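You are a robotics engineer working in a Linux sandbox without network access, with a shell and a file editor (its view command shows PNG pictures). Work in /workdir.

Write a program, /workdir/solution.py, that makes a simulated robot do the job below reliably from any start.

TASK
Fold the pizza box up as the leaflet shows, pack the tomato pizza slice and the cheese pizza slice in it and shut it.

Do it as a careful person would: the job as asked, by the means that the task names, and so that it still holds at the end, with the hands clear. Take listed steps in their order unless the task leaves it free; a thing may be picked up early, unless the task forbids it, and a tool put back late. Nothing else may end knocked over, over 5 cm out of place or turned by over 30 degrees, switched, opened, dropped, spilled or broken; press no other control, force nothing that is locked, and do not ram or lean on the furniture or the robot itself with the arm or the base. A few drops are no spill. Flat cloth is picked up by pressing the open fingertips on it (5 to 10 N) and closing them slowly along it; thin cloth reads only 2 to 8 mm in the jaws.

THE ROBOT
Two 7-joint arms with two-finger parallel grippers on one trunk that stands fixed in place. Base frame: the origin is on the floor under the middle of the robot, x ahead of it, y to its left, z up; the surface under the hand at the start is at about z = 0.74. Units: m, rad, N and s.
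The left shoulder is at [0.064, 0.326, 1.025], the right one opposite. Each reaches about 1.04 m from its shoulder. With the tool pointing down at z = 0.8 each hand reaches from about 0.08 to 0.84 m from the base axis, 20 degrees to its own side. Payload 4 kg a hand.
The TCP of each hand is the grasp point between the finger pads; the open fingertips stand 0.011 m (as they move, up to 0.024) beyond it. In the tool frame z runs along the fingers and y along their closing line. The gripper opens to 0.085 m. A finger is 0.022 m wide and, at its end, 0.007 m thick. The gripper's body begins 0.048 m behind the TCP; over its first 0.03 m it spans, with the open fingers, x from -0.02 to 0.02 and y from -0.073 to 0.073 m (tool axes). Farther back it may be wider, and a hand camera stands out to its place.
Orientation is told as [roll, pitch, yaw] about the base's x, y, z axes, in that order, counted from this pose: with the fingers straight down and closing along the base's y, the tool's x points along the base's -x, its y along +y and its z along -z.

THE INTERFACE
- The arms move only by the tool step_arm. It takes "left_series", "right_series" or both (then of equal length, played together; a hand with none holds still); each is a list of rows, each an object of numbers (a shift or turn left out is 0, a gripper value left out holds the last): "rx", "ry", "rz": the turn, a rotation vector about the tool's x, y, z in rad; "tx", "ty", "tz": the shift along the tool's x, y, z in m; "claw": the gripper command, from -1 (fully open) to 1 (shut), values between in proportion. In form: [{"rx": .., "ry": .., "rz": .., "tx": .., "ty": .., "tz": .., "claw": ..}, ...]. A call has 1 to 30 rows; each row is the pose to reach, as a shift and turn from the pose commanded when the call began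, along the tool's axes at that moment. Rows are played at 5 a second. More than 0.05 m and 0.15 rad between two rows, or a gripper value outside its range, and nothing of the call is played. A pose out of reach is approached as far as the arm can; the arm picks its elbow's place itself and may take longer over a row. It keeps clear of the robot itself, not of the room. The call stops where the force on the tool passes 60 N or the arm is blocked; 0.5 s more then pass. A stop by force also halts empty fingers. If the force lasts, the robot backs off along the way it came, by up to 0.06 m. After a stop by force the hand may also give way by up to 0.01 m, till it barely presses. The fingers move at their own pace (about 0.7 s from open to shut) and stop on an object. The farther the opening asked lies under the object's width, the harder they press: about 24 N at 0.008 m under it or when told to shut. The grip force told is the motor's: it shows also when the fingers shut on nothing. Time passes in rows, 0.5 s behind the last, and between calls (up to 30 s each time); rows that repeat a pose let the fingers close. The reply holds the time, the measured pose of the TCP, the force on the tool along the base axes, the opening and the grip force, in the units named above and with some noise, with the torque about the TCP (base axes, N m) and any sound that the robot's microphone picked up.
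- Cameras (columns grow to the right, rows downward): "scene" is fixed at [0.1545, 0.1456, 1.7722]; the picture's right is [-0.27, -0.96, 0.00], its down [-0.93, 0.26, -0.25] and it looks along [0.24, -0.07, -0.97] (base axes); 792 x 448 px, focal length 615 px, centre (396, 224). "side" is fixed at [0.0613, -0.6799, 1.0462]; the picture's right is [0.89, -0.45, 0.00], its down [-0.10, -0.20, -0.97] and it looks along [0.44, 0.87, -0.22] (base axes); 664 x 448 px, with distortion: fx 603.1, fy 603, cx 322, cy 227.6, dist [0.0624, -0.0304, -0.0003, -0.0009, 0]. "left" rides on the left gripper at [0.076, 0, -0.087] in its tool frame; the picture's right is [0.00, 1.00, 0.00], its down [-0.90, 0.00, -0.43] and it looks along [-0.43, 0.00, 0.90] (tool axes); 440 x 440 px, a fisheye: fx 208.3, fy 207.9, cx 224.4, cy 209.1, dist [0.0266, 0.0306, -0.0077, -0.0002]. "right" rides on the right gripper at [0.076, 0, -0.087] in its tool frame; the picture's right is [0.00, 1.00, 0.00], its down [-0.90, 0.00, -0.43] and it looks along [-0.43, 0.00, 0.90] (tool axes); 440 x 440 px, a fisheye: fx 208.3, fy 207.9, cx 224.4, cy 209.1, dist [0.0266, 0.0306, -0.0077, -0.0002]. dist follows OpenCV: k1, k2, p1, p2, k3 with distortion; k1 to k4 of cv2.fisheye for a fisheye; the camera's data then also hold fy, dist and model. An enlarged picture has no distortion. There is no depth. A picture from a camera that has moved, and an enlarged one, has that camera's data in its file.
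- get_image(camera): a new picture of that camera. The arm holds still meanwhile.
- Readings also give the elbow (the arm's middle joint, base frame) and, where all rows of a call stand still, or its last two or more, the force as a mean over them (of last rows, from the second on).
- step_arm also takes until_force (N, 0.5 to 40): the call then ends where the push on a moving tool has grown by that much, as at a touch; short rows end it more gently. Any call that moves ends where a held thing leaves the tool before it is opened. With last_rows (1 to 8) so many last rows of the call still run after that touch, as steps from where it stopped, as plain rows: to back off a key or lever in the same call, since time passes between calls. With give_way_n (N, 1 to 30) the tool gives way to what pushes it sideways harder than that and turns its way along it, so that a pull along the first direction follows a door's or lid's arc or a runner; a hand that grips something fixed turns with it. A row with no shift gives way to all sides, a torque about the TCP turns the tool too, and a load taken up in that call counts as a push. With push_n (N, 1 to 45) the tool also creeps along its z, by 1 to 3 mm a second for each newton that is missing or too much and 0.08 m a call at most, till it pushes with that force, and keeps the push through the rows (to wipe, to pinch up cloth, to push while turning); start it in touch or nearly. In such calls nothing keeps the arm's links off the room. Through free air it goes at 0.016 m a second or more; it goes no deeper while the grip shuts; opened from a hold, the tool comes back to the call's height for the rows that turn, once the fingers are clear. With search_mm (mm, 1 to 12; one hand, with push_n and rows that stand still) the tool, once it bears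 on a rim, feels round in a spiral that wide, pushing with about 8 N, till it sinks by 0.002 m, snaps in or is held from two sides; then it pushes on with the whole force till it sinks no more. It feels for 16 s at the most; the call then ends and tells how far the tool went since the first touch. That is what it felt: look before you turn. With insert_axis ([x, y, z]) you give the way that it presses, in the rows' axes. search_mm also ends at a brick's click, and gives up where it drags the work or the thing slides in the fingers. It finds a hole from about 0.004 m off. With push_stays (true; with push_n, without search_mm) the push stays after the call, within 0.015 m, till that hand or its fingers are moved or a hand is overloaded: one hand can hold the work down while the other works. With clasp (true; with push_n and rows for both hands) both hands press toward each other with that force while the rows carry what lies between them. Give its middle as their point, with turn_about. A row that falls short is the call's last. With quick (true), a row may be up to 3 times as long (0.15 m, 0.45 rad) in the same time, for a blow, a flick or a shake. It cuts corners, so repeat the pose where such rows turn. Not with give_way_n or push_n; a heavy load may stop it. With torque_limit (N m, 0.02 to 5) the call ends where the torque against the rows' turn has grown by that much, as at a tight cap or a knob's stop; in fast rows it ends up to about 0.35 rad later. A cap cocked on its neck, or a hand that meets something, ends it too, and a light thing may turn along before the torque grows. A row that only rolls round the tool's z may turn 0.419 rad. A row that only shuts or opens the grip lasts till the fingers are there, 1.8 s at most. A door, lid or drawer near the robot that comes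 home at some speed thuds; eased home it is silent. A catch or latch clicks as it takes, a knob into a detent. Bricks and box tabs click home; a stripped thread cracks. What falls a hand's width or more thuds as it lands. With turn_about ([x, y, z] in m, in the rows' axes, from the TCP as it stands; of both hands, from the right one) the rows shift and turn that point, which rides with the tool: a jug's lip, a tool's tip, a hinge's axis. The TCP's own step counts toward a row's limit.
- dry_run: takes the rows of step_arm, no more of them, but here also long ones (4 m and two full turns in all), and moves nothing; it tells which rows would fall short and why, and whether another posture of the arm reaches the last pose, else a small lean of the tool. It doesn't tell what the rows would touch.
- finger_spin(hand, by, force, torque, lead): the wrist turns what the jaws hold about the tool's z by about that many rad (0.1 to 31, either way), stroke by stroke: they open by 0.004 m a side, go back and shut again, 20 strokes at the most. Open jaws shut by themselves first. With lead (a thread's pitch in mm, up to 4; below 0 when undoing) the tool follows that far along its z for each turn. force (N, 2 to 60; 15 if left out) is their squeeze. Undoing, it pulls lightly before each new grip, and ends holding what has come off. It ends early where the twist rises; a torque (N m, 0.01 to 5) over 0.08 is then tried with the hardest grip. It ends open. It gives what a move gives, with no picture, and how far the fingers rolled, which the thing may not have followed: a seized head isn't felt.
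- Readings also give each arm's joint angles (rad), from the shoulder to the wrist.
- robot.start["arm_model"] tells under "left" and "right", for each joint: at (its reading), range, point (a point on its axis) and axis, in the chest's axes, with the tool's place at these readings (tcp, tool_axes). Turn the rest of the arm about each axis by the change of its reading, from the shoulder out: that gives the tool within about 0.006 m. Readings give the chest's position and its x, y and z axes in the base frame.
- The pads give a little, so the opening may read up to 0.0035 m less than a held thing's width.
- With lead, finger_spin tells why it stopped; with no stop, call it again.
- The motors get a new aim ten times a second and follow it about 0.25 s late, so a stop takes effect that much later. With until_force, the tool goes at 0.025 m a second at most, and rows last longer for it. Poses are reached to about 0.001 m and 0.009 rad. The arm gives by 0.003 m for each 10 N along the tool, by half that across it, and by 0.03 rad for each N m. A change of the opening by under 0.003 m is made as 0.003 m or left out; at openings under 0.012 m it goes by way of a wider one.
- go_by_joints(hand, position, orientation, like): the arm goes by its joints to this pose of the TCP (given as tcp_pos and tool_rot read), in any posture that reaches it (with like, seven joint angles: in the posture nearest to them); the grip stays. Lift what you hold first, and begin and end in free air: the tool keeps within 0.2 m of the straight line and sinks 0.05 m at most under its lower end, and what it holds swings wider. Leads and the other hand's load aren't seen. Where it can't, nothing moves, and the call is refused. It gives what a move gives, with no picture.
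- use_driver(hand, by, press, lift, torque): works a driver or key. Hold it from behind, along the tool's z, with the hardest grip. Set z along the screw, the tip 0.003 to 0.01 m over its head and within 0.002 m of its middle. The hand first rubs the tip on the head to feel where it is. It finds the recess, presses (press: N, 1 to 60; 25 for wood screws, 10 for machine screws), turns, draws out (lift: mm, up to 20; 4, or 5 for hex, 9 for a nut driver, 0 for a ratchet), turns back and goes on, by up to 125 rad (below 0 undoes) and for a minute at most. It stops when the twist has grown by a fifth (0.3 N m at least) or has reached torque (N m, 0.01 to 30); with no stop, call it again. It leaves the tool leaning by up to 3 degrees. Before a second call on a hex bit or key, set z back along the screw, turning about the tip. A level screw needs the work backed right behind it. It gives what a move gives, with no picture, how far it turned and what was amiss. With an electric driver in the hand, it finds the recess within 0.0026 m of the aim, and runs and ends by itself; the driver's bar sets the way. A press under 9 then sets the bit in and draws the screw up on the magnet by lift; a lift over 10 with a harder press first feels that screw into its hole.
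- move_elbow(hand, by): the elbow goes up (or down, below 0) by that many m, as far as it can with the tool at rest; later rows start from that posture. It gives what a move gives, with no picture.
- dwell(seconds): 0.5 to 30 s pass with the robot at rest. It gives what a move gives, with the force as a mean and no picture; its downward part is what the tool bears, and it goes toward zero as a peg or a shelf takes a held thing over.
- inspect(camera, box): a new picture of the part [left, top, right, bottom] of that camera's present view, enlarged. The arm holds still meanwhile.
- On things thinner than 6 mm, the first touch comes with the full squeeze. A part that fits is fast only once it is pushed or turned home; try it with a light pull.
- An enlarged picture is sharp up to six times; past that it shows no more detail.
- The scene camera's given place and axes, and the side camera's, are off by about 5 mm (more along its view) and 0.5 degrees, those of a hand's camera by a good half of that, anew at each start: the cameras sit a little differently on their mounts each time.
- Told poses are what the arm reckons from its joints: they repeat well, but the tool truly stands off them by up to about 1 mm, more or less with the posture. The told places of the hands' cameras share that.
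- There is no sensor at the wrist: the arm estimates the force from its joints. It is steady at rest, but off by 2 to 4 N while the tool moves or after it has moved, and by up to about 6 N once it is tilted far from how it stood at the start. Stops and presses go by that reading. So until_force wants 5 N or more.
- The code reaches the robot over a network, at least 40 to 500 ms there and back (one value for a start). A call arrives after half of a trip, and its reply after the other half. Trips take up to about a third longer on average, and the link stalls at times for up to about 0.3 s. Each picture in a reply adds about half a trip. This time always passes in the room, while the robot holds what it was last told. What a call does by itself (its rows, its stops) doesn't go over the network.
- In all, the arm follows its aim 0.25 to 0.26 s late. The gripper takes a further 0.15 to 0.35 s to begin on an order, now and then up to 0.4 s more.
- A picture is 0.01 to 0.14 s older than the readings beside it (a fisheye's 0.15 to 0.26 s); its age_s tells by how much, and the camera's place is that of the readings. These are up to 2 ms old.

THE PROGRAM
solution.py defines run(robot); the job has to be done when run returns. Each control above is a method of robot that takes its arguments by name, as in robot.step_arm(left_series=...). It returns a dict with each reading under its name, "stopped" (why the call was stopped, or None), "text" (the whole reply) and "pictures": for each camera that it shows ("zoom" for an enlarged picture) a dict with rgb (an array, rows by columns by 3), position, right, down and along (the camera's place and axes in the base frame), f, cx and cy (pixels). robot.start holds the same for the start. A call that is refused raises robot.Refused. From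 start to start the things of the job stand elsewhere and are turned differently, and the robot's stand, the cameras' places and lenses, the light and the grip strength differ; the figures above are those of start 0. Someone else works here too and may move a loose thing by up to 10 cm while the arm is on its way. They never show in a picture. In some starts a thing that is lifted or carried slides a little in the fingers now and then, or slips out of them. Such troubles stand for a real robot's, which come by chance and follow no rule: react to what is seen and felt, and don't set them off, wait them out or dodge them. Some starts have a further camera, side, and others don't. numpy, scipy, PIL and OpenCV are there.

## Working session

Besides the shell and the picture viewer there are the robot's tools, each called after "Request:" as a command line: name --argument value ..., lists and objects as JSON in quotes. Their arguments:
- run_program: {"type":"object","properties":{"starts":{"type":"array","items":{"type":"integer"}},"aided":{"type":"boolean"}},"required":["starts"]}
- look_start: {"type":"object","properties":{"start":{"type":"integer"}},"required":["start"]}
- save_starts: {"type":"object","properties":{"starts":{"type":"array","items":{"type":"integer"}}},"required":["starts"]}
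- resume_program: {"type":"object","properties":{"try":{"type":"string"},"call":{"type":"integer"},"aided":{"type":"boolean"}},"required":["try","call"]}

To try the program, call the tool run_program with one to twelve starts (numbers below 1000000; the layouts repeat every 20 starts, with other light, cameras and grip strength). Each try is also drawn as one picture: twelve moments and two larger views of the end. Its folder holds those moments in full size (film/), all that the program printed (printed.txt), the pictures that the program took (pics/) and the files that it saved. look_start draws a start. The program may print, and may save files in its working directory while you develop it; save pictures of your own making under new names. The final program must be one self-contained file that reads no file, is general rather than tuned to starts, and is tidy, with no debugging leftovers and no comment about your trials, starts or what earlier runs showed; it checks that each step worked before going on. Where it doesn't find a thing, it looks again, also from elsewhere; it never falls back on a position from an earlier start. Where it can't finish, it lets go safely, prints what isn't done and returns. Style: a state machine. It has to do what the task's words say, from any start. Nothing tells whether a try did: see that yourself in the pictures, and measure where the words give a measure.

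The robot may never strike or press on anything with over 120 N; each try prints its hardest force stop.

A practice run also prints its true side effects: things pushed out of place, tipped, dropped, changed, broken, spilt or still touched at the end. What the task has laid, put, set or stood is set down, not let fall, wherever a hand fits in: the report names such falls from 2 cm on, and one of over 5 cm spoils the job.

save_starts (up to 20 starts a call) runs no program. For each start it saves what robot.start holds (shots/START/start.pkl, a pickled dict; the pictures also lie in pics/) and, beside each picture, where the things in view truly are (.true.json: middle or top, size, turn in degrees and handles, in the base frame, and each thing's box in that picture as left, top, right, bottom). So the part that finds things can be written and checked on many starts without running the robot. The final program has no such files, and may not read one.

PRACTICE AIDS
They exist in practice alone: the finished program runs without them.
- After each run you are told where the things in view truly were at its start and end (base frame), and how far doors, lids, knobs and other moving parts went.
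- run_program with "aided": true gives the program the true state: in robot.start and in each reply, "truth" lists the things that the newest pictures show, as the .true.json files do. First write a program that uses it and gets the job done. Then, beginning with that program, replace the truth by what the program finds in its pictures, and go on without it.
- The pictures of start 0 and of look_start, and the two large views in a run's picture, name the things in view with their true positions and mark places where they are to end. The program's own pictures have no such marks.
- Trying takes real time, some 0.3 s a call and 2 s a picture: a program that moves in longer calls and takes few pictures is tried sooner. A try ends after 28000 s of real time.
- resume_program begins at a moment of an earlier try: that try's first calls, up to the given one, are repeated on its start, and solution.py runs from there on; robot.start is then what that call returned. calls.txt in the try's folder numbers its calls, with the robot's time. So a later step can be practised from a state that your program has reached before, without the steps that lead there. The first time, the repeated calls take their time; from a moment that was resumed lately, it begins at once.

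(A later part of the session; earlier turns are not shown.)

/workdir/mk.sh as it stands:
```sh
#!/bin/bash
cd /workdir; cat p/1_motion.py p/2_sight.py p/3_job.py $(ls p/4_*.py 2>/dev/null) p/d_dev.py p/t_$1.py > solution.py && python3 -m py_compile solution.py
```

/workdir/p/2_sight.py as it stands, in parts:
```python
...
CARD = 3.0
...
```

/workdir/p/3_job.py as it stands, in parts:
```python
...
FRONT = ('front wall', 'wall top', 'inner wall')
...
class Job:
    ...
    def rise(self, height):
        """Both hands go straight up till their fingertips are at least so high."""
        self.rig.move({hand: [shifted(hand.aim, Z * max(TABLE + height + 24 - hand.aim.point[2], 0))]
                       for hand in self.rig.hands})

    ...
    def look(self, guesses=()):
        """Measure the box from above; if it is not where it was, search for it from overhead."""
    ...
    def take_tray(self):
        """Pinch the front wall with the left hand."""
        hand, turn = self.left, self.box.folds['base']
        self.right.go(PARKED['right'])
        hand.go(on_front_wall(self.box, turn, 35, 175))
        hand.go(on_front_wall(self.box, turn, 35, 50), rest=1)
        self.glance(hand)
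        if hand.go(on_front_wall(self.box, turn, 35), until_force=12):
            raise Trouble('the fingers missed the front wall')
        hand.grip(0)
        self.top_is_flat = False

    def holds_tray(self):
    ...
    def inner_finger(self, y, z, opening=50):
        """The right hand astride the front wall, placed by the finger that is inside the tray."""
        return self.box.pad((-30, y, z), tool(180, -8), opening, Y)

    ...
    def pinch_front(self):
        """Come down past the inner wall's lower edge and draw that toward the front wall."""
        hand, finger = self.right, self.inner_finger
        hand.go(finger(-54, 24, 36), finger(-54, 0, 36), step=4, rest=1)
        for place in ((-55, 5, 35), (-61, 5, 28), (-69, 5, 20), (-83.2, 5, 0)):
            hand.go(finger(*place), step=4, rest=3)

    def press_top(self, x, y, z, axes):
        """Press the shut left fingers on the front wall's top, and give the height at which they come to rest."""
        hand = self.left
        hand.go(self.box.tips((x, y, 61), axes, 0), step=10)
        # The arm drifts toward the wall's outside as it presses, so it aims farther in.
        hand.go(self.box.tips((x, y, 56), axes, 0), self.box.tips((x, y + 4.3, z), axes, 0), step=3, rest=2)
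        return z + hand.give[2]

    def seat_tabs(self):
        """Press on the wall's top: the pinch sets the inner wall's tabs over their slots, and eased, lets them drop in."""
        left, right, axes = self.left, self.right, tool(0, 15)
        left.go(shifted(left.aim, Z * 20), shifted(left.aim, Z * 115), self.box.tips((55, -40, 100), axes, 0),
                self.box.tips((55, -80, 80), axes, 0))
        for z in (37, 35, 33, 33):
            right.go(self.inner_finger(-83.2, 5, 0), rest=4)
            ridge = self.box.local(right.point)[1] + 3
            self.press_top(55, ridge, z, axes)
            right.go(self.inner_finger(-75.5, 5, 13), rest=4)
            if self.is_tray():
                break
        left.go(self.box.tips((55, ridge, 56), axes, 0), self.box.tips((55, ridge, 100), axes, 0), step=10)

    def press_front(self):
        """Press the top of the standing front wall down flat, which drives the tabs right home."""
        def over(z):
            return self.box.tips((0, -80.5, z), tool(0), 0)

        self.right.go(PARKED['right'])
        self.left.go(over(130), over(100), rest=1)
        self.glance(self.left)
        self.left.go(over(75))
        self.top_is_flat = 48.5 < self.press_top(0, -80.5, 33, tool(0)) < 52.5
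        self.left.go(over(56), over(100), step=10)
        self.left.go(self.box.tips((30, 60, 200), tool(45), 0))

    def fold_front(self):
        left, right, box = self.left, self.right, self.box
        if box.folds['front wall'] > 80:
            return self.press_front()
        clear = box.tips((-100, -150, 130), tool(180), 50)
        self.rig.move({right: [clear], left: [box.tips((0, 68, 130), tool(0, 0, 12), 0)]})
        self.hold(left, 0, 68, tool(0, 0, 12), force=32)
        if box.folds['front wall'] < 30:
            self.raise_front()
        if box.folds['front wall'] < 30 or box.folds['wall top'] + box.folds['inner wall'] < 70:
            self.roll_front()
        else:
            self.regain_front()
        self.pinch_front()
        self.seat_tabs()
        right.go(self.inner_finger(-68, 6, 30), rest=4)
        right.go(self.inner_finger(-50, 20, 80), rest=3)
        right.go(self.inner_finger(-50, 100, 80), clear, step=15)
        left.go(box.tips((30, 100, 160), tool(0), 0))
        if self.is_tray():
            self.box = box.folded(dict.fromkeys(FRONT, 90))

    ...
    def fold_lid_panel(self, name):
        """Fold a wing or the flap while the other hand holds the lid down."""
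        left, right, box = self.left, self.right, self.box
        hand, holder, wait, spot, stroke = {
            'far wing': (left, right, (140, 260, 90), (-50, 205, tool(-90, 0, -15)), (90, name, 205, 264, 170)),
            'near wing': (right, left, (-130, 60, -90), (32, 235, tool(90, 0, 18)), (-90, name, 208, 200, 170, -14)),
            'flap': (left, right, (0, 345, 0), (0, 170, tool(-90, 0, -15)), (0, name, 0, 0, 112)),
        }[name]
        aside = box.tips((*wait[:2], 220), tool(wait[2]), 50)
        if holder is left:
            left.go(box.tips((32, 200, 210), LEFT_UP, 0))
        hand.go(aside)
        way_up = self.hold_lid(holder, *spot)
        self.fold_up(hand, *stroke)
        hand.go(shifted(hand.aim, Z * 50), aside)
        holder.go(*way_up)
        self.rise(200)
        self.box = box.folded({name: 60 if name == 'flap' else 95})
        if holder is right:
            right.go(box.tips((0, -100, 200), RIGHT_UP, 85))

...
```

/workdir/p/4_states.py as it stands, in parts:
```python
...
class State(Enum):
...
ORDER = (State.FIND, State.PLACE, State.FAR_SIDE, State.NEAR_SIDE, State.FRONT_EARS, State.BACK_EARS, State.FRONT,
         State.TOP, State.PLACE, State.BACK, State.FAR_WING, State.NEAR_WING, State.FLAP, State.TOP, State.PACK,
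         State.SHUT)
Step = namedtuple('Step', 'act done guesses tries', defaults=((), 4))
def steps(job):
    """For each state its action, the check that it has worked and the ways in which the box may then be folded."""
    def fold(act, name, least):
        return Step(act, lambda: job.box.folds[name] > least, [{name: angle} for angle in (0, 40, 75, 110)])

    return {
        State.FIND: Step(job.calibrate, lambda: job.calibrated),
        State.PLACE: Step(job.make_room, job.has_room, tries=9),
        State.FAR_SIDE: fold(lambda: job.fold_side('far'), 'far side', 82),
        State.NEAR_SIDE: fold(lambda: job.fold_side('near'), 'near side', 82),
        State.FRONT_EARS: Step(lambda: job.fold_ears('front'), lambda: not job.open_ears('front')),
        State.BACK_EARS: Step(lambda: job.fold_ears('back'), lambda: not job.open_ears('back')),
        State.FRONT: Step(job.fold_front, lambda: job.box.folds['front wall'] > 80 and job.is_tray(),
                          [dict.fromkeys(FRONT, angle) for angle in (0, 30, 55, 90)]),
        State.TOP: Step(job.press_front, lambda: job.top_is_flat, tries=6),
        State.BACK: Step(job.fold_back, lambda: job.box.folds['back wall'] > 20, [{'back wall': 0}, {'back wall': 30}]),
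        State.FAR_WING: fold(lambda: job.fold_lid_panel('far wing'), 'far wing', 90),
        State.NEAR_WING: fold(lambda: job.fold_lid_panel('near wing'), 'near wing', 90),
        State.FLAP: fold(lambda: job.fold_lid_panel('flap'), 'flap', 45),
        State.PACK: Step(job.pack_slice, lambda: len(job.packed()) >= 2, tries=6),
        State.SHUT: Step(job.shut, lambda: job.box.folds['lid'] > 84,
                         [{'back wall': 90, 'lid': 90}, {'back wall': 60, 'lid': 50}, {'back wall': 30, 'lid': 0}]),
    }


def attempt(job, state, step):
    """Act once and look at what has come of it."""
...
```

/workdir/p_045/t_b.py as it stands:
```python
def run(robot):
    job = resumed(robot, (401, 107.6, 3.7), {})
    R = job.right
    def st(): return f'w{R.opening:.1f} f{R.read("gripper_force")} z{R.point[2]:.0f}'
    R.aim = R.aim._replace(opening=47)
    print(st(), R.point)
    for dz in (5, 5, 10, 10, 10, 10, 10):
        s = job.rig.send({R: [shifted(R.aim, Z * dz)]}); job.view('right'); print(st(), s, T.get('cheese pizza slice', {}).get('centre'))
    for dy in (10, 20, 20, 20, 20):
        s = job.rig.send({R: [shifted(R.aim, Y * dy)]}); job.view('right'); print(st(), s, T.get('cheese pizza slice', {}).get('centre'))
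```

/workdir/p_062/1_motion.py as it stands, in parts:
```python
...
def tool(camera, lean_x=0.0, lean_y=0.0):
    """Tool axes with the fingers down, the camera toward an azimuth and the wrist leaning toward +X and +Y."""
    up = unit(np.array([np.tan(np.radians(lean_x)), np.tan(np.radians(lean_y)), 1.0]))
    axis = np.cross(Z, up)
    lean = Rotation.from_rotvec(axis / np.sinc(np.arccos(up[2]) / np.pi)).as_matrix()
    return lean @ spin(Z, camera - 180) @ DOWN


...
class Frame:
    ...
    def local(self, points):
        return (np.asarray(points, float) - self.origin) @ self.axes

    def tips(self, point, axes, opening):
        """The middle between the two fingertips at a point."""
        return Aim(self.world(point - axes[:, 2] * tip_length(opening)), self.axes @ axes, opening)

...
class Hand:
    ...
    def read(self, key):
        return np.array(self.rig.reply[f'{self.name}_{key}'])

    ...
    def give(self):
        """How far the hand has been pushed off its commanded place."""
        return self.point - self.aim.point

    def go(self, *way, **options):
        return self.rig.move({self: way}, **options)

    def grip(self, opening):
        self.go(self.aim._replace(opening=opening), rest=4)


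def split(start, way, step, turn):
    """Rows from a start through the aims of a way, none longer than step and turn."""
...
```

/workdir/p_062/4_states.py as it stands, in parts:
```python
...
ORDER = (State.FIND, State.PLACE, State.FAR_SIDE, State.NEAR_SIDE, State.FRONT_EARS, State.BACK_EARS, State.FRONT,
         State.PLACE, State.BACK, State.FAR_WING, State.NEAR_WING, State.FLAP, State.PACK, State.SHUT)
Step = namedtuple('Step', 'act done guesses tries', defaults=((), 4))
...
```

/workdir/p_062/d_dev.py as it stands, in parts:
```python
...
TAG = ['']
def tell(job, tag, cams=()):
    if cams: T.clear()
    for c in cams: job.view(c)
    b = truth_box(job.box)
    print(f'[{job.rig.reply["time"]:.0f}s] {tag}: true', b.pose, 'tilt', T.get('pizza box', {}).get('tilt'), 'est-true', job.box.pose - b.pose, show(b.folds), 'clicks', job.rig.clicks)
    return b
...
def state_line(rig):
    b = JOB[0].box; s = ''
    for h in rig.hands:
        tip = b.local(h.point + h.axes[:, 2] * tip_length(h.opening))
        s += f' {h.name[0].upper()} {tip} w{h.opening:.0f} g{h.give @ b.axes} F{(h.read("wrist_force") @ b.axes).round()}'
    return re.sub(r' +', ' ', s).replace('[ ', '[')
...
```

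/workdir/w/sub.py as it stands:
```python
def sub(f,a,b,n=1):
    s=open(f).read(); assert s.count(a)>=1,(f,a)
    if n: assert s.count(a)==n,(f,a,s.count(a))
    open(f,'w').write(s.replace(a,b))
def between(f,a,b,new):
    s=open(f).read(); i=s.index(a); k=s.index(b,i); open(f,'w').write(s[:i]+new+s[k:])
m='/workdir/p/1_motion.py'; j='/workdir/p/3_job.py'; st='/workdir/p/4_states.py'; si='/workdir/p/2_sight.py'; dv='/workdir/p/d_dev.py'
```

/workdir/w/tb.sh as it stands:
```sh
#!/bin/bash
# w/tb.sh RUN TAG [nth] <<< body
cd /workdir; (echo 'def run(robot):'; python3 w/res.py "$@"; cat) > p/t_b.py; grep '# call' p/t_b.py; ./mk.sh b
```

```bash
cd /workdir; cat > w/brief.py <<'EOF'
import re,glob,sys
for d in sorted(glob.glob(f'/workdir/runs/{sys.argv[1]}_*')):
    out=[];last=None
    for l in open(d+'/printed.txt'):
        m=re.match(r'\[(\d+)s\] (\w+) ([\d.]+)',l)
        if m and m.group(1)!=last:
            last=m.group(1); t=re.search(r'top=(\d+)',l)
            out.append(m.group(2).replace('_','')[:6].lower()+(':'+t.group(1) if t and m.group(2) in('FRONT','TOP','FLAP') else ''))
        if re.match('Trouble|Giving|   STOP',l): out.append('\n   <<'+l.strip()[:130]+'>>\n  ')
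        if 'heard' in l: out.append('['+l.split(None,2)[2].strip()+']')
    print(d.split('_')[-1],' '.join(out))
EOF
python3 w/brief.py 065; for s in 35 36 37 38 39 49; do echo == $s; grep -E "press_top" runs/065_start$s/moves.txt | awk 'NR%2==0' | cut -c1-150; done; grep -n -B4 -A1 "force on the tool" runs/065_start36/moves.txt | cut -c1-230
```

```text
start35 find place place farsid nearsi fronte backea front:56 place [click, click] front:94 top:94 place back farwin nearwi flap:91 top:95 pack pack shut
start36 find place 
   <<STOP FAR_SIDE stopped in row 2 (right hand): the force on the tool passed its limit>>
   
   <<Trouble while folding up the far side wall: stopped in row 2 (right hand): the force on the tool passed its limit at 60 N (the rea>>
   farsid farsid nearsi fronte backea [click, click] front:92 top:94 place back farwin nearwi flap:88 top:93 
   <<Trouble while packing the two slices: the load has slipped out of the fingers>>
   pack pack pack shut
start37 find place place place farsid nearsi fronte backea [click, click] front:86 top:93 place back farwin nearwi flap:88 top:93 pack pack shut
start38 find place place farsid nearsi fronte backea [click, click] front:90 top:94 place back farwin nearwi flap:88 top:93 pack pack shut
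start39 find place place farsid nearsi fronte backea [click, click] front:85 top:93 place back farwin nearwi flap:88 top:93 pack pack shut
start49 find place farsid nearsi fronte backea [click, click] front:93 top:95 place back farwin nearwi flap:88 top:93 pack pack shut
== 35
489.9 FRONT press_top:944 l L [54.8 -71. 37.8] w0 g[-0.2 0.6 0.8] F[-1. -1. 3.] R [-28.1 -78.9 13.1] w35 g[1.9 4.1 7.3] F[0. 4. 9.]  
498.2 FRONT press_top:944 l L [55.1 -70.8 35.9] w0 g[0.1 1. 0.9] F[0. 0. 4.] R [-27.9 -79. 13. ] w35 g[2.1 4. 7.2] F[-0. 3. 9.]  
506.3 FRONT press_top:944 l L [55.4 -71. 34.4] w0 g[0.3 0.9 1.4] F[-1. 1. 3.] R [-27.9 -79.3 12.8] w35 g[2.1 3.7 7. ] F[0. 3. 9.]  
514.6 FRONT press_top:944 l L [55. -71.9 33.3] w0 g[0. 0.4 0.3] F[-1. -1. 2.] R [-27.8 -79.6 12.5] w35 g[2.2 3.4 6.7] F[-0. 3. 9.]  
628.4 FRONT press_top:944 l L [55.1 -79.6 53.6] w0 g[-0.1 -4. 16.7] F[-6. -1. 32.] R [-28.7 -83. 5.3] w9 g[1.2 0.2 0.7] F[0. 3. 1.]  click, click
661.0 TOP press_top:944 l L [0.7 -80.7 49.9] w0 g[0.6 -4.3 16.9] F[-4. -1. 37.] R [-160.2 -569.4 320.9] w85 g[-0.5 0.8 0.9] F[-2. -1. 2.]  
962.9 TOP press_top:944 l L [0.5 -80.5 49.7] w0 g[0.4 -4.2 16.7] F[-3. 2. 39.] R [-31.3 -515.8 321. ] w85 g[-0.9 1. 1. ] F[-1. 2. 1.]  
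== 36
470.4 FRONT press_top:944 l L [56.4 -75.7 49.7] w0 g[1.2 0.4 12.7] F[-4. 5. 25.] R [-30. -85.4 3.7] w10 g[-0. -2.1 -0.8] F[-1. -4. 1.]  
478.6 FRONT press_top:944 l L [54.7 -80.3 54.1] w0 g[-0.5 -3.3 19.1] F[-8. -0. 37.] R [-29.9 -83.1 4.9] w9 g[-0. 0.1 0.3] F[1. 1. -0.]  
512.3 TOP press_top:944 l L [0.1 -79.5 49.7] w0 g[-0.1 -3.2 16.7] F[-7. 2. 37.] R [-4.3 -614.1 319.8] w85 g[-0.7 -0.2 -0.2] F[0. 1. 0.]  
806.9 TOP press_top:944 l L [0.1 -79.4 49.7] w0 g[0. -2.9 16.7] F[-4. 3. 37.] R [50.1 -517.5 319.1] w85 g[-1. -0.2 -0.8] F[-1. -0. 1.]  
== 37
520.2 FRONT press_top:944 l L [55.2 -79.7 55.9] w0 g[-0.1 -3.6 19. ] F[-5. 0. 35.] R [-29.3 -83.1 4.2] w9 g[0.6 0.1 -0.4] F[1. 1. -1.]  
553.7 TOP press_top:944 l L [-0.5 -79.4 49.8] w0 g[-0.6 -3.1 16.8] F[-5. 4. 36.] R [-17.4 -548.9 320. ] w85 g[-0.7 -0.5 0.1] F[1. 0. -2.]  
842.9 TOP press_top:944 l L [-0.6 -79.5 48.6] w0 g[-0.6 -3.1 15.6] F[-4. 2. 32.] R [-11.4 -509.5 319.5] w85 g[-0.1 0.4 -0.5] F[1. 0. -1.]  
== 38
472.8 FRONT press_top:944 l L [55. -79.1 56. ] w0 g[-0.1 -3.3 19. ] F[-8. 1. 39.] R [-30. -82.8 4.2] w9 g[0. 0.4 -0.4] F[2. 3. 1.]  
504.9 TOP press_top:944 l L [-0. -79.1 49.5] w0 g[-0.1 -2.8 16.5] F[-6. 1. 36.] R [-27.5 -612.3 320.3] w85 g[-1.1 -0.3 0.3] F[-1. 2. 1.]  
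802.3 TOP press_top:944 l L [-0.4 -79.7 49.7] w0 g[-0.5 -3.3 16.7] F[-5. 2. 36.] R [79.7 -514.4 320.3] w85 g[-1.3 -0.5 0.3] F[-0. 2. 3.]  
== 39
440.3 FRONT press_top:944 l L [55.9 -80.3 55.2] w0 g[0.6 -4.4 18.3] F[-5. -4. 36.] R [-30.7 -83.2 4.1] w9 g[-0.7 0.1 -0.5] F[2. 1. 1.]  
469.9 TOP press_top:944 l L [-0.2 -79.5 49.8] w0 g[-0.4 -3.1 16.8] F[-5. -0. 37.] R [34.9 -564.5 320.3] w85 g[-1.1 0.7 0.3] F[0. 0. 1.]  
746.6 TOP press_top:944 l L [0.3 -79.7 49.9] w0 g[0.2 -3.4 16.9] F[-4. 1. 34.] R [-38.8 -516.6 319.8] w85 g[-1. 0.2 -0.2] F[1. 0. 1.]  
== 49
418.0 FRONT press_top:944 l L [55.5 -79.7 54.9] w0 g[0.3 -3.2 17.9] F[-5. 0. 35.] R [-29.1 -83.6 4.2] w9 g[0.9 -0.5 -0.4] F[3. 1. 1.]  
448.8 TOP press_top:944 l L [0.4 -79.9 49.8] w0 g[0.3 -3.3 16.8] F[-5. 1. 38.] R [-34.7 -574.3 319.1] w85 g[0.1 -1.2 -0.8] F[0. 1. 0.]  
736.2 TOP press_top:944 l L [0.7 -79.2 48.5] w0 g[0.5 -2.7 15.5] F[-1. -1. 31.] R [-50.3 -500.3 319.2] w85 g[-0.3 -0.9 -0.8] F[2. -1. -0.]  
32-120.1 FAR_SIDE press:733 r L [109.3 99.4 130.1] w50 g[-0.8 -0.6 0.1] F[0. 1. 0.] R [-39.8 -49.4 2.6] w0 g[-0.1 0.5 18.5] F[-5. -10. 31.]  
33-121.7 FAR_SIDE fold_up:827 l L [110.4 -50. 76.7] w50 g[-0.2 -0.1 -0.9] F[1. 0. -0.] R [-39.8 -49.3 2.6] w0 g[0. 0.6 18.5] F[-5. -10. 31.]  
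34-123.7 FAR_SIDE lift_edge:844 l L [110.8 -50.3 11. ] w50 g[0.2 -0.4 0.4] F[1. 1. 1.] R [-39.7 -49.1 2.6] w0 g[0.1 0.8 18.5] F[-4. -10. 31.]  
35-126.7 FAR_SIDE lift_edge:846 l L [99.9 -48.2 4.4] w53 g[9.3 1.8 2.9] F[15. 2. 1.] R [-41.1 -47.5 2.2] w0 g[-1.2 2.5 18.1] F[-6. -7. 30.]  
36:128.0 FAR_SIDE lift_edge:849 l L [99.1 -48.6 3.1] w50 g[0. 0. 0.] F[-2. 2. 1.] R [-41.5 -47.4 3.1] w0 g[0. 0. 0.] F[-1. -0. 2.] stopped in row 2 (right hand): the force on the tool passed  
37-131.4 FAR_SIDE let_go:1160 lr L [98.9 -49.4 5.7] w62 g[-0.5 -0.8 -0.1] F[-2. 2. 1.] R [-41.3 -47.3 2.9] w12 g[0.2 0. 0.3] F[-0. 0. 2.]  
```

```bash
cd /workdir; grep -E "FRONT (lift_edge|raise|roll|pinch|regain|fold_front)" runs/065_start35/moves.txt | sed -e 's/ L \[.*F\[[^]]*\] R / R /' | cut -c1-150 | head -40; grep -E "FRONT |lift right" runs/065_start35/printed.txt | cut -c1-200; grep -n "PLACE" runs/065_start35/printed.txt | cut -c1-120
```

```text
428.1 FRONT fold_front:979 rl R [-100.1 -149.7 130.5] w50 g[-0.1 0.4 0.5] F[1. 3. 2.]  
438.0 FRONT raise_front:907 r R [-0.4 -167.1 77.3] w50 g[-0.3 0.4 -0.3] F[-2. 1. 0.]  
439.3 FRONT lift_edge:844 r R [-0.7 -167.9 10.5] w50 g[-0.8 0.2 -0.1] F[-0. 2. 1.]  
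441.7 FRONT lift_edge:846 r R [-0. -159.7 1.9] w53 g[0. -11.6 0.5] F[-3. -13. 4.]  
445.3 FRONT lift_edge:849 r R [0.3 -145.3 36.6] w53 g[0.3 -9.1 2.4] F[-5. -14. 6.]  
447.0 FRONT lift_edge:852 r R [-0.3 -167.9 33.6] w50 g[-0.3 0.2 0.5] F[-1. 2. -1.]  
450.3 FRONT raise_front:909 r R [0.1 -159. 3.5] w51 g[0.1 -4.2 -0.4] F[-4. -4. 3.]  
457.1 FRONT raise_front:910 r R [0. -51.1 83.1] w50 g[0. -0.2 0.6] F[-2. 1. 3.]  
458.4 FRONT raise_front:910 r R [0. -42.7 81.8] w50 g[0. -0.1 0.9] F[0. -1. 4.]  
461.7 FRONT roll_front:920 r R [-30.3 -205.3 78.6] w50 g[-0.2 -0.3 0.6] F[-1. 1. 1.]  
469.0 FRONT roll_front:921 r R [-28.9 -73.7 56.4] w53 g[1.1 1.3 7.8] F[-3. -1. 12.]  
470.2 FRONT roll_front:921 r R [-27.3 -74.1 44.3] w45 g[2.6 -1.1 7.7] F[0. -1. 11.]  
473.5 FRONT pinch_front:935 r R [-26.1 -68.8 11.5] w42 g[3.8 3.1 10.7] F[0. 4. 14.]  
475.3 FRONT pinch_front:937 r R [-26.5 -69.1 11.8] w41 g[3.5 3.3 6. ] F[1. 5. 7.]  
477.4 FRONT pinch_front:937 r R [-27.6 -71.3 12.6] w38 g[2.4 3.6 6.6] F[3. 4. 6.]  
479.3 FRONT pinch_front:937 r R [-28.1 -72.8 12.8] w35 g[2. 6. 6.5] F[0. 6. 7.]  
481.0 FRONT pinch_front:937 r R [-28.3 -73.7 13. ] w35 g[1.7 9.2 7.2] F[1. 11. 6.]  
520.6 FRONT fold_front:989 r R [-27.9 -79.7 12.5] w35 g[2.1 3.2 5.8] F[-0. 2. 8.]  
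522.8 FRONT fold_front:990 r R [-29.4 -84.9 29.9] w79 g[0.4 5.1 10.3] F[-4. 3. 14.]  
526.2 FRONT fold_front:991 r R [-99. -150.2 130.3] w50 g[0.9 -0.3 0.2] F[-2. 3. 0.]  
528.1 FRONT fold_front:992 l R [-99.7 -150. 130.3] w50 g[0.3 -0.1 0.2] F[-1. 1. -0.]  
588.2 FRONT fold_front:979 rl R [-100.4 -149.8 131.4] w50 g[-0.4 0.2 1.4] F[-2. 2. 2.]  
599.1 FRONT regain_front:929 r R [-31.8 -157.7 42.4] w42 g[-1.1 -0. 0.4] F[-2. 0. 0.]  
605.5 FRONT regain_front:930 r R [-30.7 -67.6 37.7] w42 g[-0.9 0.4 1.7] F[1. -1. 4.]  
608.3 FRONT pinch_front:935 r R [-30.9 -71.4 3.1] w36 g[-0.9 0.4 3.1] F[-3. 1. 7.]  
610.1 FRONT pinch_front:937 r R [-31. -71.7 4.3] w36 g[-1. 0.7 -0.8] F[-2. 4. 0.]  
611.7 FRONT pinch_front:937 r R [-30.9 -75.1 5.9] w27 g[-0.9 -0.2 1. ] F[-4. 1. -1.]  
614.7 FRONT pinch_front:937 r R [-31.1 -78.6 5.9] w22 g[0. 0. 0.] F[0. 2. 3.] stopped in row 5 (right hand): the held thing left the tool; 
616.1 FRONT pinch_front:937 l R [-31. -78.7 5.9] w21 g[0.1 -0.1 0. ] F[1. 1. 2.]  
617.1 FRONT pinch_front:937 r R [-30.9 -78.7 5.9] w21 g[-1. 0.3 0.8] F[-1. 0. 4.]  
619.5 FRONT pinch_front:937 r R [-30.4 -84.5 6.8] w9 g[-0.4 -1.1 2.2] F[-4. -1. 3.]  
634.3 FRONT fold_front:989 r R [-29.4 -82.8 5.8] w30 g[0.6 0.2 -0.3] F[-3. -1. 0.]  
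636.0 FRONT fold_front:990 r R [-29.4 -90. 20.4] w80 g[0.6 0. 0.3] F[-3. 1. 1.]  
639.3 FRONT fold_front:991 r R [-99.8 -149.6 130.6] w50 g[0.1 0.4 0.5] F[-1. 2. 0.]  
641.3 FRONT fold_front:992 l R [-99.6 -149.3 130.6] w50 g[0.4 0.7 0.5] F[-3. -0. -1.]  
   lift right 12.4/20N 8.2/14N box [-0.9  0. ] nS=19
   lift right 11.6/13N 9.1/14N box [0.7 0.7] in=10
[533s] FRONT 0.96 at [479.6 169.1  13.5] err [ 0.6 -0.9 -0.5] | true fw=50 top=56 in=40 fS=90 fFE=87 fBE=89 nS=90 nFE=88 nBE=87 | off top=-4 in=4 clicks 0
   heard FRONT click, click
[646s] FRONT 0.98 at [456.7 187.1   8.2] err [-0.3  0.1  0.2] | true fw=89 top=94 in=86 fS=90 fFE=90 fBE=89 nS=90 nFE=90 nBE=87 | off top=-3 in=4 clicks 2
   lift right 12.5/16N 11.0/17N box [ 0.2 12.5] nW=17
7:[102s] PLACE 0.96 at [473.4 195.1  15.1] err [ 0.4 -0.9  0.1] | true  | off  clicks 0
13:[151s] PLACE 0.98 at [468.4 191.9  13.2] err [ 0.4 -1.1  0.2] | true  | off  clicks 0
39:[581s] PLACE 0.96 at [453.8 186.5   8.2] err [-0.2 -0.5  0.2] | true fw=49 top=56 in=40 fS=90 fFE=87 fBE=89 nS=90 nFE
48:[707s] PLACE 0.98 at [415.1 114.4  -0.1] err [ 0.1 -0.6 -0.1] | true fw=89 top=93 in=86 fS=90 fFE=90 fBE=89 nS=90 nFE
```

```bash
cd /workdir; for r in 065_start36 065_start37 065_start38 065_start39 065_start49 062_start27 062_start28 062_start32 062_start33 062_start34; do echo $r $(grep -E "FRONT (roll_front|pinch_front)" runs/$r/moves.txt | grep -v " l L" | sed -e 's/.* R \[//' | awk '{gsub(/[\[\]gF]/," "); printf "(y%s z%s %s gy%s gz%s) ", $2,$3,$4,$6,$7}' | cut -c28-330); done
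```

```text
065_start36 z-0.4) (y-73.9 z49.9 w50 gy1. gz1.8) (y-71.7 z38.5 w43 gy1.2 gz2.3) (y-71. z3.7 w37 gy0.7 gz3.6) (y-70.5 z4.1 w35 gy1.8 gz-0.9) (y-72. z4.2 w34 gy2.9 gz-1.4) (y-76.3 z3.8 w29 gy2.7 gz-1.8) (y-78.4 z4. w25 gy4.6 gz-0.9)
065_start37 z-0.6) (y-74.3 z50.1 w51 gy0.6 gz1.9) (y-71.4 z37.6 w43 gy1.5 gz1.4) (y-70.9 z3.5 w37 gy0.8 gz3.4) (y-71.2 z3.9 w36 gy1.1 gz-1.3) (y-73.9 z3.8 w31 gy1.1 gz-1.4) (y-77.2 z4. w24 gy1.8 gz-1.3) (y-79.9 z3.9 w20 gy3.3 gz-0.6)
065_start38 -0.1) (y-73.7 z50.7 w51 gy1.2 gz2.5) (y-71.3 z38.5 w44 gy1.7 gz2.2) (y-71.3 z4. w36 gy0.7 gz4.) (y-71.7 z4.5 w36 gy0.9 gz-0.6) (y-72.4 z4.4 w32 gy2.6 gz-1.) (y-75.5 z4.2 w29 gy3.7 gz-1.4) (y-78.8 z3.9 w24 gy4.4 gz-0.9)
065_start39 -0.4) (y-73.9 z50.3 w51 gy1. gz2.) (y-72. z37.5 w42 gy0.9 gz1.4) (y-69.8 z3.5 w36 gy1.9 gz3.4) (y-70.7 z5.7 w38 gy1.8 gz0.4) (y-72.6 z4.2 w32 gy2.4 gz-1.1) (y-76.1 z4.1 w26 gy2.9 gz-1.3) (y-79. z4.2 w20 gy4.1 gz-0.4)
065_start49 0.1) (y-74.4 z50.8 w52 gy0.5 gz2.4) (y-71.3 z38. w43 gy1.7 gz1.8) (y-71. z3.9 w37 gy0.8 gz3.8) (y-73. z5.2 w36 gy0. gz0.) (y-73.1 z5.2 w36 gy-0.6 gz0.1) (y-75. z4.4 w30 gy0. gz-0.8) (y-77.7 z4.3 w26 gy1.4 gz-1.1) (y-81.4 z4.1 w19 gy1.7 gz-0.4)
062_start27 z-0.3) (y-74.2 z50.3 w51 gy0.8 gz2.1) (y-72.1 z37.6 w42 gy0.8 gz1.5) (y-71.8 z2.9 w37 gy0. gz2.7) (y-71.5 z3.9 w37 gy0.9 gz-1.3) (y-74.3 z3.7 w31 gy0.7 gz-1.6) (y-79. z3.5 w22 gy0. gz-1.6) (y-84.8 z3.3 w10 gy-1.6 gz-1.2)
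062_start28 -0.7) (y-73.9 z50.7 w52 gy1. gz2.3) (y-71.6 z38. w43 gy1.3 gz1.8) (y-70.4 z3.6 w36 gy1.5 gz3.5) (y-71.5 z4.1 w36 gy1. gz-1.1) (y-72.9 z3.9 w30 gy2. gz-1.3) (y-75.8 z4. w25 gy3.1 gz-1.3) (y-79.6 z4. w18 gy3.5 gz-0.5)
062_start32 0.1) (y-74.4 z50.2 w51 gy0.6 gz2.) (y-71.6 z37.1 w42 gy1.2 gz1.1) (y-71. z3.1 w37 gy0.9 gz3.) (y-72.1 z6. w46 gy0. gz0.) (y-71.7 z6.1 w40 gy0.7 gz0.4) (y-73.9 z4.7 w30 gy1.2 gz-0.5) (y-77.3 z4.6 w24 gy1.8 gz-0.7) (y-84.5 z4.4 w9 gy-1. gz-0.2) (y-70.8 z3.1 w37 gy1.2 gz2.9) (y-72.5 z3.2 w33 gy-0. gz-1.5)
062_start33 z-0.2) (y-74.1 z50.3 w50 gy0.8 gz2.3) (y-72.1 z37.6 w42 gy0.8 gz1.5) (y-71.3 z4.1 w37 gy0.6 gz4.) (y-70.8 z4.5 w35 gy1.6 gz-0.5) (y-72.6 z4.2 w30 gy2.4 gz-0.9) (y-77.1 z4.2 w22 gy1.8 gz-1.) (y-81.2 z4.1 w14 gy1.9 gz-0.4)
062_start34 1) (y-74.7 z51.1 w51 gy0.2 gz2.9) (y-72.5 z38.1 w43 gy0.4 gz1.9) (y-70.9 z3.8 w36 gy1. gz3.8) (y-70.5 z5. w36 gy1.9 gz-0.1) (y-73.6 z3.9 w30 gy1.3 gz-1.2) (y-77.1 z3.7 w24 gy0. gz0.) (y-77.8 z4.8 w22 gy1.1 gz-0.4) (y-84.5 z4.5 w9 gy-1.4 gz-0.1)
```

```bash
cd /workdir; python3 - <<'EOF'
exec(open('/workdir/w/sub.py').read())
sub(j, '''        """Come down past the inner wall's lower edge and draw that toward the front wall."""
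        hand, finger = self.right, self.inner_finger
        hand.go(finger(-54, 24, 36), finger(-54, 0, 36), step=4, rest=1)
        for place in ((-55, 5, 35), (-61, 5, 28), (-69, 5, 20), (-83.2, 5, 0)):
            hand.go(finger(*place), step=4, rest=3)
''', '''        """Come down past the inner wall's lower edge and draw that toward the front wall; tell whether it came."""
        hand, finger = self.right, self.inner_finger
        hand.go(finger(-54, 24, 36), finger(-54, 0, 36), step=4, rest=1)
        if hand.give[2] > 7:
            return False
        for place in ((-55, 5, 35), (-61, 5, 28), (-69, 5, 20), (-83.2, 5, 0)):
            hand.go(finger(*place), step=4, rest=3)
        return hand.opening < 30
''')
sub(j, "(x, y + 4.3, z)", "(x, y + 3.8, z)")
sub(j, "ridge = self.box.local(right.point)[1] + 3", "ridge = self.box.local(right.point)[1] + 2.2")
sub(j, """self.box.tips((55, ridge, 100), axes, 0), step=10)
""", """self.box.tips((55, ridge, 100), axes, 0), step=10)
        right.go(self.inner_finger(-68, 6, 30), rest=4)
""")
sub(j, """        self.pinch_front()
        self.seat_tabs()
        right.go(self.inner_finger(-68, 6, 30), rest=4)
""", """        if self.pinch_front():
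            self.seat_tabs()
""")
sub(j, """        left.go(box.tips((30, 100, 160), tool(0), 0))
        if self.is_tray""", """        self.rise(85)
        left.go(box.tips((30, 100, 160), tool(0), 0))
        if self.is_tray""")
sub(j, "return self.box.tips((0, -80.5, z), tool(0), 0)", "return self.box.tips((0, -81, z), tool(0), 0)")
sub(j, "self.top_is_flat = 48.5 < self.press_top(0, -80.5, 33, tool(0)) < 52.5", "self.top_is_flat = 47 < self.press_top(0, -81, 33, tool(0)) < 52")
sub(j, """        hand.grip(0)
        self.top_is_flat = False
""", """        hand.grip(0)
""")
sub(st, """State.FLAP, State.TOP, State.PACK,
         State.SHUT)""", "State.FLAP, State.PACK, State.SHUT)")
sub(st, "lambda: job.top_is_flat, tries=6)", "lambda: job.top_is_flat)")
sub(j, "(-90, name, 208, 200, 170, -14)", "(-90, name, 208, 200, 167, -14)")
EOF
grep -E " (46[89]|47[0-3])\." runs/065_start35/calls.txt; grep -B1 -A1 "lift right 11.6" runs/065_start35/printed.txt; grep -E "FRONT (press:|hold)" runs/065_start35/moves.txt | head -4 | cut -c1-120
cat > /tmp/body.txt <<'EOF'
    job.left.aim = job.box.tips((0, 68, CARD - DEPTH), tool(0, 0, 12), 0); job.right.aim = job.inner_finger(-52, 36, 42)
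    TAG[0] = 'FRONT'; left, right, box = job.left, job.right, job.box
    tell(job, 'rolled', ['scene']); print(state_line(job.rig))
    print(job.pinch_front(), state_line(job.rig)); tell(job, 'pinched', ['scene'])
    right.go(job.inner_finger(-50, 20, 80), rest=3)
    right.go(job.inner_finger(-50, 100, 80), box.tips((-100, -150, 130), tool(180), 50), step=15)
    job.rise(85); left.go(box.tips((30, 100, 160), tool(0), 0))
    step = steps(job)[State.FRONT]; job.look(step.guesses)
    for _ in range(3):
        if not step.done(): attempt(job, State.FRONT, step)
    attempt(job, State.TOP, steps(job)[State.TOP]); print(job.top_is_flat)
EOF
w/tb.sh 065_start35 BACK_EARS < /tmp/body.txt
```

```text
191 469.0 s step_arm
192 470.2 s step_arm
193 473.5 s step_arm
   press left depth 14.5 F [-6.3  3.6 33. ] give [-0.3 -0.3 14. ]
   lift right 11.6/13N 9.1/14N box [0.7 0.7] in=10
[533s] FRONT 0.96 at [479.6 169.1  13.5] err [ 0.6 -0.9 -0.5] | true fw=50 top=56 in=40 fS=90 fFE=87 fBE=89 nS=90 nFE=88 nBE=87 | off top=-4 in=4 clicks 0
429.4 FRONT hold:737 l L [-0.7 67.6 74.9] w0 g[-0.7 -0.4 -0.1] F[1. -1. 1.] R [-100.1 -149.7 130.3] w50 g[-0.1 0.4 0.3] 
433.4 FRONT hold:739 l L [-0.8 67.9 9.7] w0 g[-0.9 -0.2 -0.3] F[-0. -0. 1.] R [-100.1 -149.7 130.3] w50 g[-0.1 0.4 0.3] 
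435.4 FRONT press:731 l L [-0.3 67.8 2.6] w0 g[-0.4 -0.2 10.3] F[-4. 3. 25.] R [-100.5 -149.7 130.5] w50 g[-0.5 0.4 0.5]
436.4 FRONT press:733 l L [-0.3 67.8 2.5] w0 g[-0.4 -0.2 14. ] F[-5. 5. 34.] R [-100.5 -149.6 130.4] w50 g[-0.6 0.5 0.4]
# call ['174', '422.7', 's', 'get_image']
```

```bash
cd /workdir; sed -i 's/DEPTH/14.5/' p/t_b.py; ./mk.sh b
```

```text
(no output)
```

Request:
resume_program --try "065_start35" --call 192 --aided true

```text
start 35: the program ran to its end; ended at 573 s after 51 calls; force stops 0; side effects: none; picture: runs/066_start35/film.png
truly, at the start (base frame, m): pizza box middle [0.502, 0.209, 0.741], turned 23.0 degrees; tomato pizza slice middle [0.443, -0.109, 0.757], turned -6.0 degrees; pizza box inside top [0.502, 0.211, 0.743], turned 23.0 degrees; cheese pizza slice middle [0.53, -0.118, 0.757], turned -6.0 degrees; clear pane middle [0.473, -0.25, 0.794], turned 0.0 degrees; pizza board middle [0.487, -0.113, 0.744], turned -96.0 degrees; pane holder middle [0.473, -0.28, 0.752], turned 0.0 degrees; yellow sign middle [0.473, -0.31, 0.765], turned 0.0 degrees; pizza box right back ear middle [0.556, 0.352, 0.741], turned to 0.0 degrees (shut 90.0, open 0.0); pizza box back wall middle [0.459, 0.311, 0.741], turned to -0.0 degrees (shut 90.0, open 0.0); pizza box right lid wing middle [0.504, 0.449, 0.741], turned to 0.0 degrees (shut 90.0, open 0.0); pizza box lid middle [0.417, 0.408, 0.741], turned to -0.0 degrees (shut 90.0, open 0.0); pizza box right side middle [0.599, 0.251, 0.741], turned to 0.0 degrees (shut 90.0, open 0.0); pizza box left back ear middle [0.362, 0.269, 0.741], turned to 0.0 degrees (shut 90.0, open 0.0); pizza box left lid wing middle [0.328, 0.373, 0.741], turned to 0.0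 degrees (shut 90.0, open 0.0); pizza box lid flap middle [0.377, 0.501, 0.741], turned to 0.0 degrees (shut 90.0, open 0.0)
truly, at the end (base frame, m): pizza box middle [0.472, 0.193, 0.742], turned 14.0 degrees; tomato pizza slice middle [0.443, -0.109, 0.757], turned -6.0 degrees; pizza box inside top [0.472, 0.195, 0.743], turned 14.0 degrees; cheese pizza slice middle [0.53, -0.118, 0.757], turned -6.0 degrees; pizza box wall top middle [0.493, 0.112, 0.789], turned to 93.2 degrees (shut 90.0, open 0.0); pizza box front wall middle [0.493, 0.109, 0.766], turned to 89.4 degrees (shut 90.0, open 0.0); pizza box inner wall middle [0.492, 0.116, 0.765], turned to 85.9 degrees (shut 90.0, open 0.0); pizza box right back ear middle [0.505, 0.287, 0.766], turned to 89.4 degrees (shut 90.0, open 0.0); pizza box left back ear middle [0.398, 0.261, 0.766], turned to 87.5 degrees (shut 90.0, open 0.0); pizza box left front ear middle [0.442, 0.099, 0.766], turned to 89.6 degrees (shut 90.0, open 0.0); pizza box right front ear middle [0.543, 0.125, 0.766], turned to 89.6 degrees (shut 90.0, open 0.0); pizza box back wall middle [0.445, 0.3, 0.742], turned to -0.1 degrees (shut 90.0, open 0.0); pizza box right side middle [0.551, 0.213, 0.766], turned to 89.6 degrees (shut 90.0, open 0.0); pizza box left side middle [0.393, 0.173, 0.766], turned to 89.6 degrees (shut 90.0, open 0.0); pizza box lid middle [0.419, 0.403, 0.741], turned to 0.1 degrees (shut 90.0, open 0.0); pizza box right lid wing middle [0.511, 0.429, 0.742], turned to 0.1 degrees (shut 90.0, open 0.0)
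truly, parts that move: pizza box right back ear turns from 90 (shut) to 0 (open) degrees: 0 at the start, -53 to 150.4 on the way, 89.4 at the end; pizza box back wall turns from 90 (shut) to 0 (open) degrees: -0 at the start, -1.1 to 0.8 on the way, -0.1 at the end; pizza box right lid wing turns from 90 (shut) to 0 (open) degrees: 0 at the start, 0 to 0.2 on the way, 0.1 at the end; pizza box lid turns from 90 (shut) to 0 (open) degrees: -0 at the start, -0.8 to 0.1 on the way, 0.1 at the end; pizza box right side turns from 90 (shut) to 0 (open) degrees: 0 at the start, 0 to 153.1 on the way, 89.6 at the end; pizza box left back ear turns from 90 (shut) to 0 (open) degrees: 0 at the start, -47.9 to 147.2 on the way, 87.5 at the end; pizza box left lid wing turns from 90 (shut) to 0 (open) degrees: 0 at the start, 0 to 0.3 on the way, 0.2 at the end; pizza box lid flap turns from 90 (shut) to 0 (open) degrees: 0 at the start, 0 to 0.2 on the way, 0.2 at the end
[470s] rolled: true [470. 194.  15.] tilt 0 est-true [-0.5 -0.9 -0.6] fw=91 top=39 in=78 fS=88 fFE=90 fBE=90 nS=89 nFE=90 nBE=88 clicks 0
 L [0.8 67.7 2.7] w0 g[0.7 -0.3 14.2] F[-3. 4. 33.] R [-27.3 -74.1 44.4] w45 g[2.6 -1. 7.8] F[0. -1. 11.]
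False  L [0.9 67.6 2.7] w0 g[0.8 -0.5 14.2] F[-3. 4. 33.] R [-25.9 -69.7 11.4] w44 g[4.1 2.2 10.2] F[-0. 2. 14.]
[474s] pinched: true [470. 194.  14.] tilt 0 est-true [-0.5 -0.9  0.4] fw=89 top=94 in=58 fS=90 fFE=90 fBE=90 nS=90 nFE=90 nBE=88 clicks 0
[488s] FRONT 0.95 at [470.3 192.6  14.5] err [ 0.3 -1.4 -0.5] | true fw=50 top=50 in=41 fS=90 fFE=87 fBE=90 nS=90 nFE=88 nBE=88 | off top=-4 in=31 clicks 0
   glance 0.63 [-0.1 -0.   0.2] true-est [-0.3  1.4  0.5]
   press left depth 14.0 F [-6.7  4.3 34. ] give [-0.1 -0.  13.7]
   heard FRONT click, click
[548s] FRONT 0.99 at [472.  192.6  14.2] err [ 0.  -0.4  0.2] | true fw=89 top=92 in=88 fS=89 fFE=90 fBE=90 nS=90 nFE=90 nBE=88 | off  clicks 2
   glance 0.86 [-1.   0.3  0.1] true-est [-0.   0.4 -0.2]
[572s] TOP 1.00 at [472.5 192.6  14.2] err [ 0.5 -0.4  0.2] | true fw=89 top=93 in=86 fS=90 fFE=90 fBE=89 nS=90 nFE=90 nBE=88 | off top=-3 in=4 clicks 2
True
```

```bash
cd /workdir; cat >> p/d_dev.py <<'EOF'
_run = run
def finish(job, name):
    g = globals(); keep = g['Job']; g['ORDER'] = ORDER[[s.name for s in ORDER].index(name):]
    g['Job'] = lambda robot: job
    _run(job.rig.robot)
EOF
grep -n "PLACE" runs/065_start49/printed.txt | cut -c1-60
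cat > /tmp/body.txt <<'EOF'
    dwell = job.rig.dwell
    job.rig.dwell = lambda s: dwell(25 if s == 3 else s)
    finish(job, 'BACK')
EOF
w/tb.sh 065_start49 PLACE 1 < /tmp/body.txt
```

```text
7:[97s] PLACE 0.99 at [417.7 169.2  -0.7] err [-0.3  0.2  0.
33:[493s] PLACE 0.98 at [400.7  96.8   3.7] err [-0.3  0.8 -
# call ['218', '493.8', 's', 'get_image']
```

Request:
resume_program --try "065_start49" --call 218 --aided true

```text
start 49: the program ran to its end; ended at 903 s after 180 calls; force stops 0; side effects: none; picture: runs/067_start49/film.png
truly, at the start (base frame, m): pizza box middle [0.411, 0.184, 0.741], turned -1.0 degrees; tomato pizza slice middle [0.434, -0.14, 0.757], turned -23.0 degrees; pizza box inside top [0.411, 0.186, 0.743], turned -1.0 degrees; cheese pizza slice middle [0.515, -0.174, 0.757], turned -23.0 degrees; clear pane middle [0.423, -0.3, 0.794], turned 0.0 degrees; pizza box right side middle [0.516, 0.181, 0.741], turned to 0.0 degrees (shut 90.0, open 0.0); pizza box right back ear middle [0.519, 0.291, 0.741], turned to 0.0 degrees (shut 90.0, open 0.0); pizza box back wall middle [0.414, 0.295, 0.741], turned to -0.0 degrees (shut 90.0, open 0.0); pizza board middle [0.475, -0.157, 0.744], turned -113.0 degrees; pane holder middle [0.423, -0.33, 0.752], turned 0.0 degrees; yellow sign middle [0.423, -0.36, 0.765], turned 0.0 degrees; pizza box right front ear middle [0.513, 0.069, 0.741], turned to -0.0 degrees (shut 90.0, open 0.0); pizza box right lid wing middle [0.512, 0.401, 0.741], turned to 0.0 degrees (shut 90.0, open 0.0); pizza box front wall middle [0.408, 0.073, 0.741], turned to -0.0 degrees (shut 90.0, open 0.0); pizza box lid middle [0.416, 0.4, 0.741], turned to -0.0 degrees (shut 90.0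, open 0.0); pizza box left side middle [0.305, 0.187, 0.741], turned to 0.0 degrees (shut 90.0, open 0.0)
truly, at the end (base frame, m): pizza box middle [0.401, 0.095, 0.741], turned 3.0 degrees; tomato pizza slice middle [0.436, 0.097, 0.752], turned 3.0 degrees; pizza box inside top [0.401, 0.097, 0.743], turned 3.0 degrees; cheese pizza slice middle [0.367, 0.094, 0.752], turned 3.0 degrees; clear pane middle [0.423, -0.3, 0.794], turned 0.0 degrees; yellow sign middle [0.423, -0.36, 0.765], turned 0.0 degrees; chopstick case middle [0.333, 0.625, 0.749], turned -90.0 degrees; pane holder middle [0.423, -0.33, 0.752], turned 0.0 degrees; post cap middle [0.293, -0.445, 0.748], turned -90.0 degrees; guard base middle [0.438, -0.545, 0.756], turned -90.0 degrees; post cap middle [0.293, -0.52, 0.748], turned -90.0 degrees; lunch box lid middle [0.473, 0.652, 0.757], turned -90.0 degrees; pizza board middle [0.475, -0.157, 0.744], turned -113.0 degrees; grooved post middle [0.398, -0.75, 0.834], turned -90.0 degrees; grooved post middle [0.488, -0.75, 0.834], turned -90.0 degrees
truly, parts that move: pizza box right side turns from 90 (shut) to 0 (open) degrees: 0 at the start, 0 to 147.6 on the way, 89.7 at the end; pizza box right back ear turns from 90 (shut) to 0 (open) degrees: 0 at the start, -31.6 to 146.8 on the way, 89.4 at the end; pizza box back wall turns from 90 (shut) to 0 (open) degrees: -0 at the start, -1 to 90.5 on the way, 87.5 at the end; pizza box right front ear turns from 90 (shut) to 0 (open) degrees: -0 at the start, -31.7 to 147.6 on the way, 89.6 at the end; pizza box right lid wing turns from 90 (shut) to 0 (open) degrees: 0 at the start, 0 to 164.3 on the way, 98.3 at the end; pizza box front wall turns from 90 (shut) to 0 (open) degrees: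 -0 at the start, -0.2 to 90.7 on the way, 89.4 at the end; pizza box lid turns from 90 (shut) to 0 (open) degrees: -0 at the start, -1.5 to 94.4 on the way, 94.4 at the end; pizza box left side turns from 90 (shut) to 0 (open) degrees: 0 at the start, 0 to 153.7 on the way, 90.6 at the end
1 nFE=90 nBE=86 nW=98 | off  clicks 2
[740s] FLAP 0.80 at [401.2  99.7   3.3] err [0.2 0.7 0.3] | true base=1 fw=89 top=88 in=91 bw=30 lid=-1 flap=64 fS=91 fFE=90 fBE=86 fW=98 nS=92 nFE=90 nBE=86 nW=98 | off flap=46 clicks 2
   loose [(array([ 432.5, -139.5]), -23, 0.9), (array([ 513.5, -172.5]), -23, 0.87)] [('t', [0.434, -0.14, 0.757], -23.0, 0), ('c', [0.515, -0.174, 0.757], -23.0, 0)]
   loose [(array([ 434.5, -139. ]), -23, 0.93), (array([ 515.5, -173.5]), -23, 0.86)] [('t', [0.434, -0.14, 0.757], -23.0, 0), ('c', [0.515, -0.174, 0.757], -23.0, 0)]
   loose [(array([ 435., -137.]), -23, 0.93), (array([ 516., -173.]), -23, 0.72)] [('t', [0.434, -0.14, 0.757], -23.0, 0), ('c', [0.515, -0.174, 0.757], -23.0, 0)]
   grasp 46.800000000000004 2.3
   glance 0.82 [ 0.1 -1.2  0.1] true-est [-0.1 -1.2 -0.3]
[783s] PACK 0.82 at [401.  100.6   3.3] err [0.  1.6 0.3] | true fw=89 top=88 in=91 bw=30 lid=-1 flap=64 fS=90 fFE=90 fBE=86 fW=98 nS=91 nFE=90 nBE=86 nW=98 | off  clicks 2
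[783s] PACK 0.60 at [401.1  98.9   3.5] err [ 0.1 -0.1  0.5] | true base=2 fw=89 top=88 in=91 bw=30 lid=-1 flap=64 fS=91 fFE=90 fBE=86 fW=98 nS=93 nFE=90 nBE=86 nW=98 | off fw=7 bw=-9 flap=25 fW=-3 clicks 2
   packed [(array([34.8,  4. ]), 1, 0.46)] [('t', array([34.9, -1.6, 12. ]), 3.0, 0), ('c', array([  97.8, -280.8,   17. ]), -23.0, 0)]
   loose [(array([ 513.5, -172.5]), -23, 0.87)] [('t', [0.436, 0.101, 0.752], 3.0, 0), ('c', [0.515, -0.174, 0.757], -23.0, 0)]
   loose [(array([ 515.5, -173.5]), -23, 0.95)] [('t', [0.436, 0.101, 0.752], 3.0, 0), ('c', [0.515, -0.174, 0.757], -23.0, 0)]
   loose [(array([ 516. , -171.5]), -23, 0.92)] [('t', [0.436, 0.101, 0.752], 3.0, 0), ('c', [0.515, -0.174, 0.757], -23.0, 0)]
   grasp 46.4 2.6
   glance 0.81 [ 0.5 -1.7  0.2] true-est [-0.  -1.6 -0.3]
[826s] PACK 0.82 at [400.8 100.7   3.4] err [-0.2  1.7  0.4] | true fw=89 top=88 in=91 bw=30 lid=-1 flap=64 fS=90 fFE=90 fBE=86 fW=98 nS=91 nFE=90 nBE=86 nW=98 | off  clicks 2
   (tipped 0.59)
   packed [(array([-34.4,   3.5]), 4, 0.78), (array([33.3,  4.1]), 4, 0.55)] [('t', array([35.1, -1.7, 12. ]), 3.0, 0), ('c', array([-33.9,  -0.7,  12. ]), 3.0, 0)]
   glance 0.59 [-0.6  1.1  0.4] true-est [ 0.2 -1.7 -0.4]
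   press right depth 5.0 F [-1.1 -5.2 20.2] give [ 0.6 -0.3  9. ]
[886s] SHUT 0.99 at [401.6  95.8   3.3] err [0.6 0.8 0.3] | true fw=89 top=88 in=91 bw=88 lid=94 flap=85 fS=90 fFE=90 fBE=89 fW=98 nS=92 nFE=90 nBE=90 nW=90 | off lid=-4 flap=5 fW=-8 clicks 2
The box is folded, packed and shut.
```

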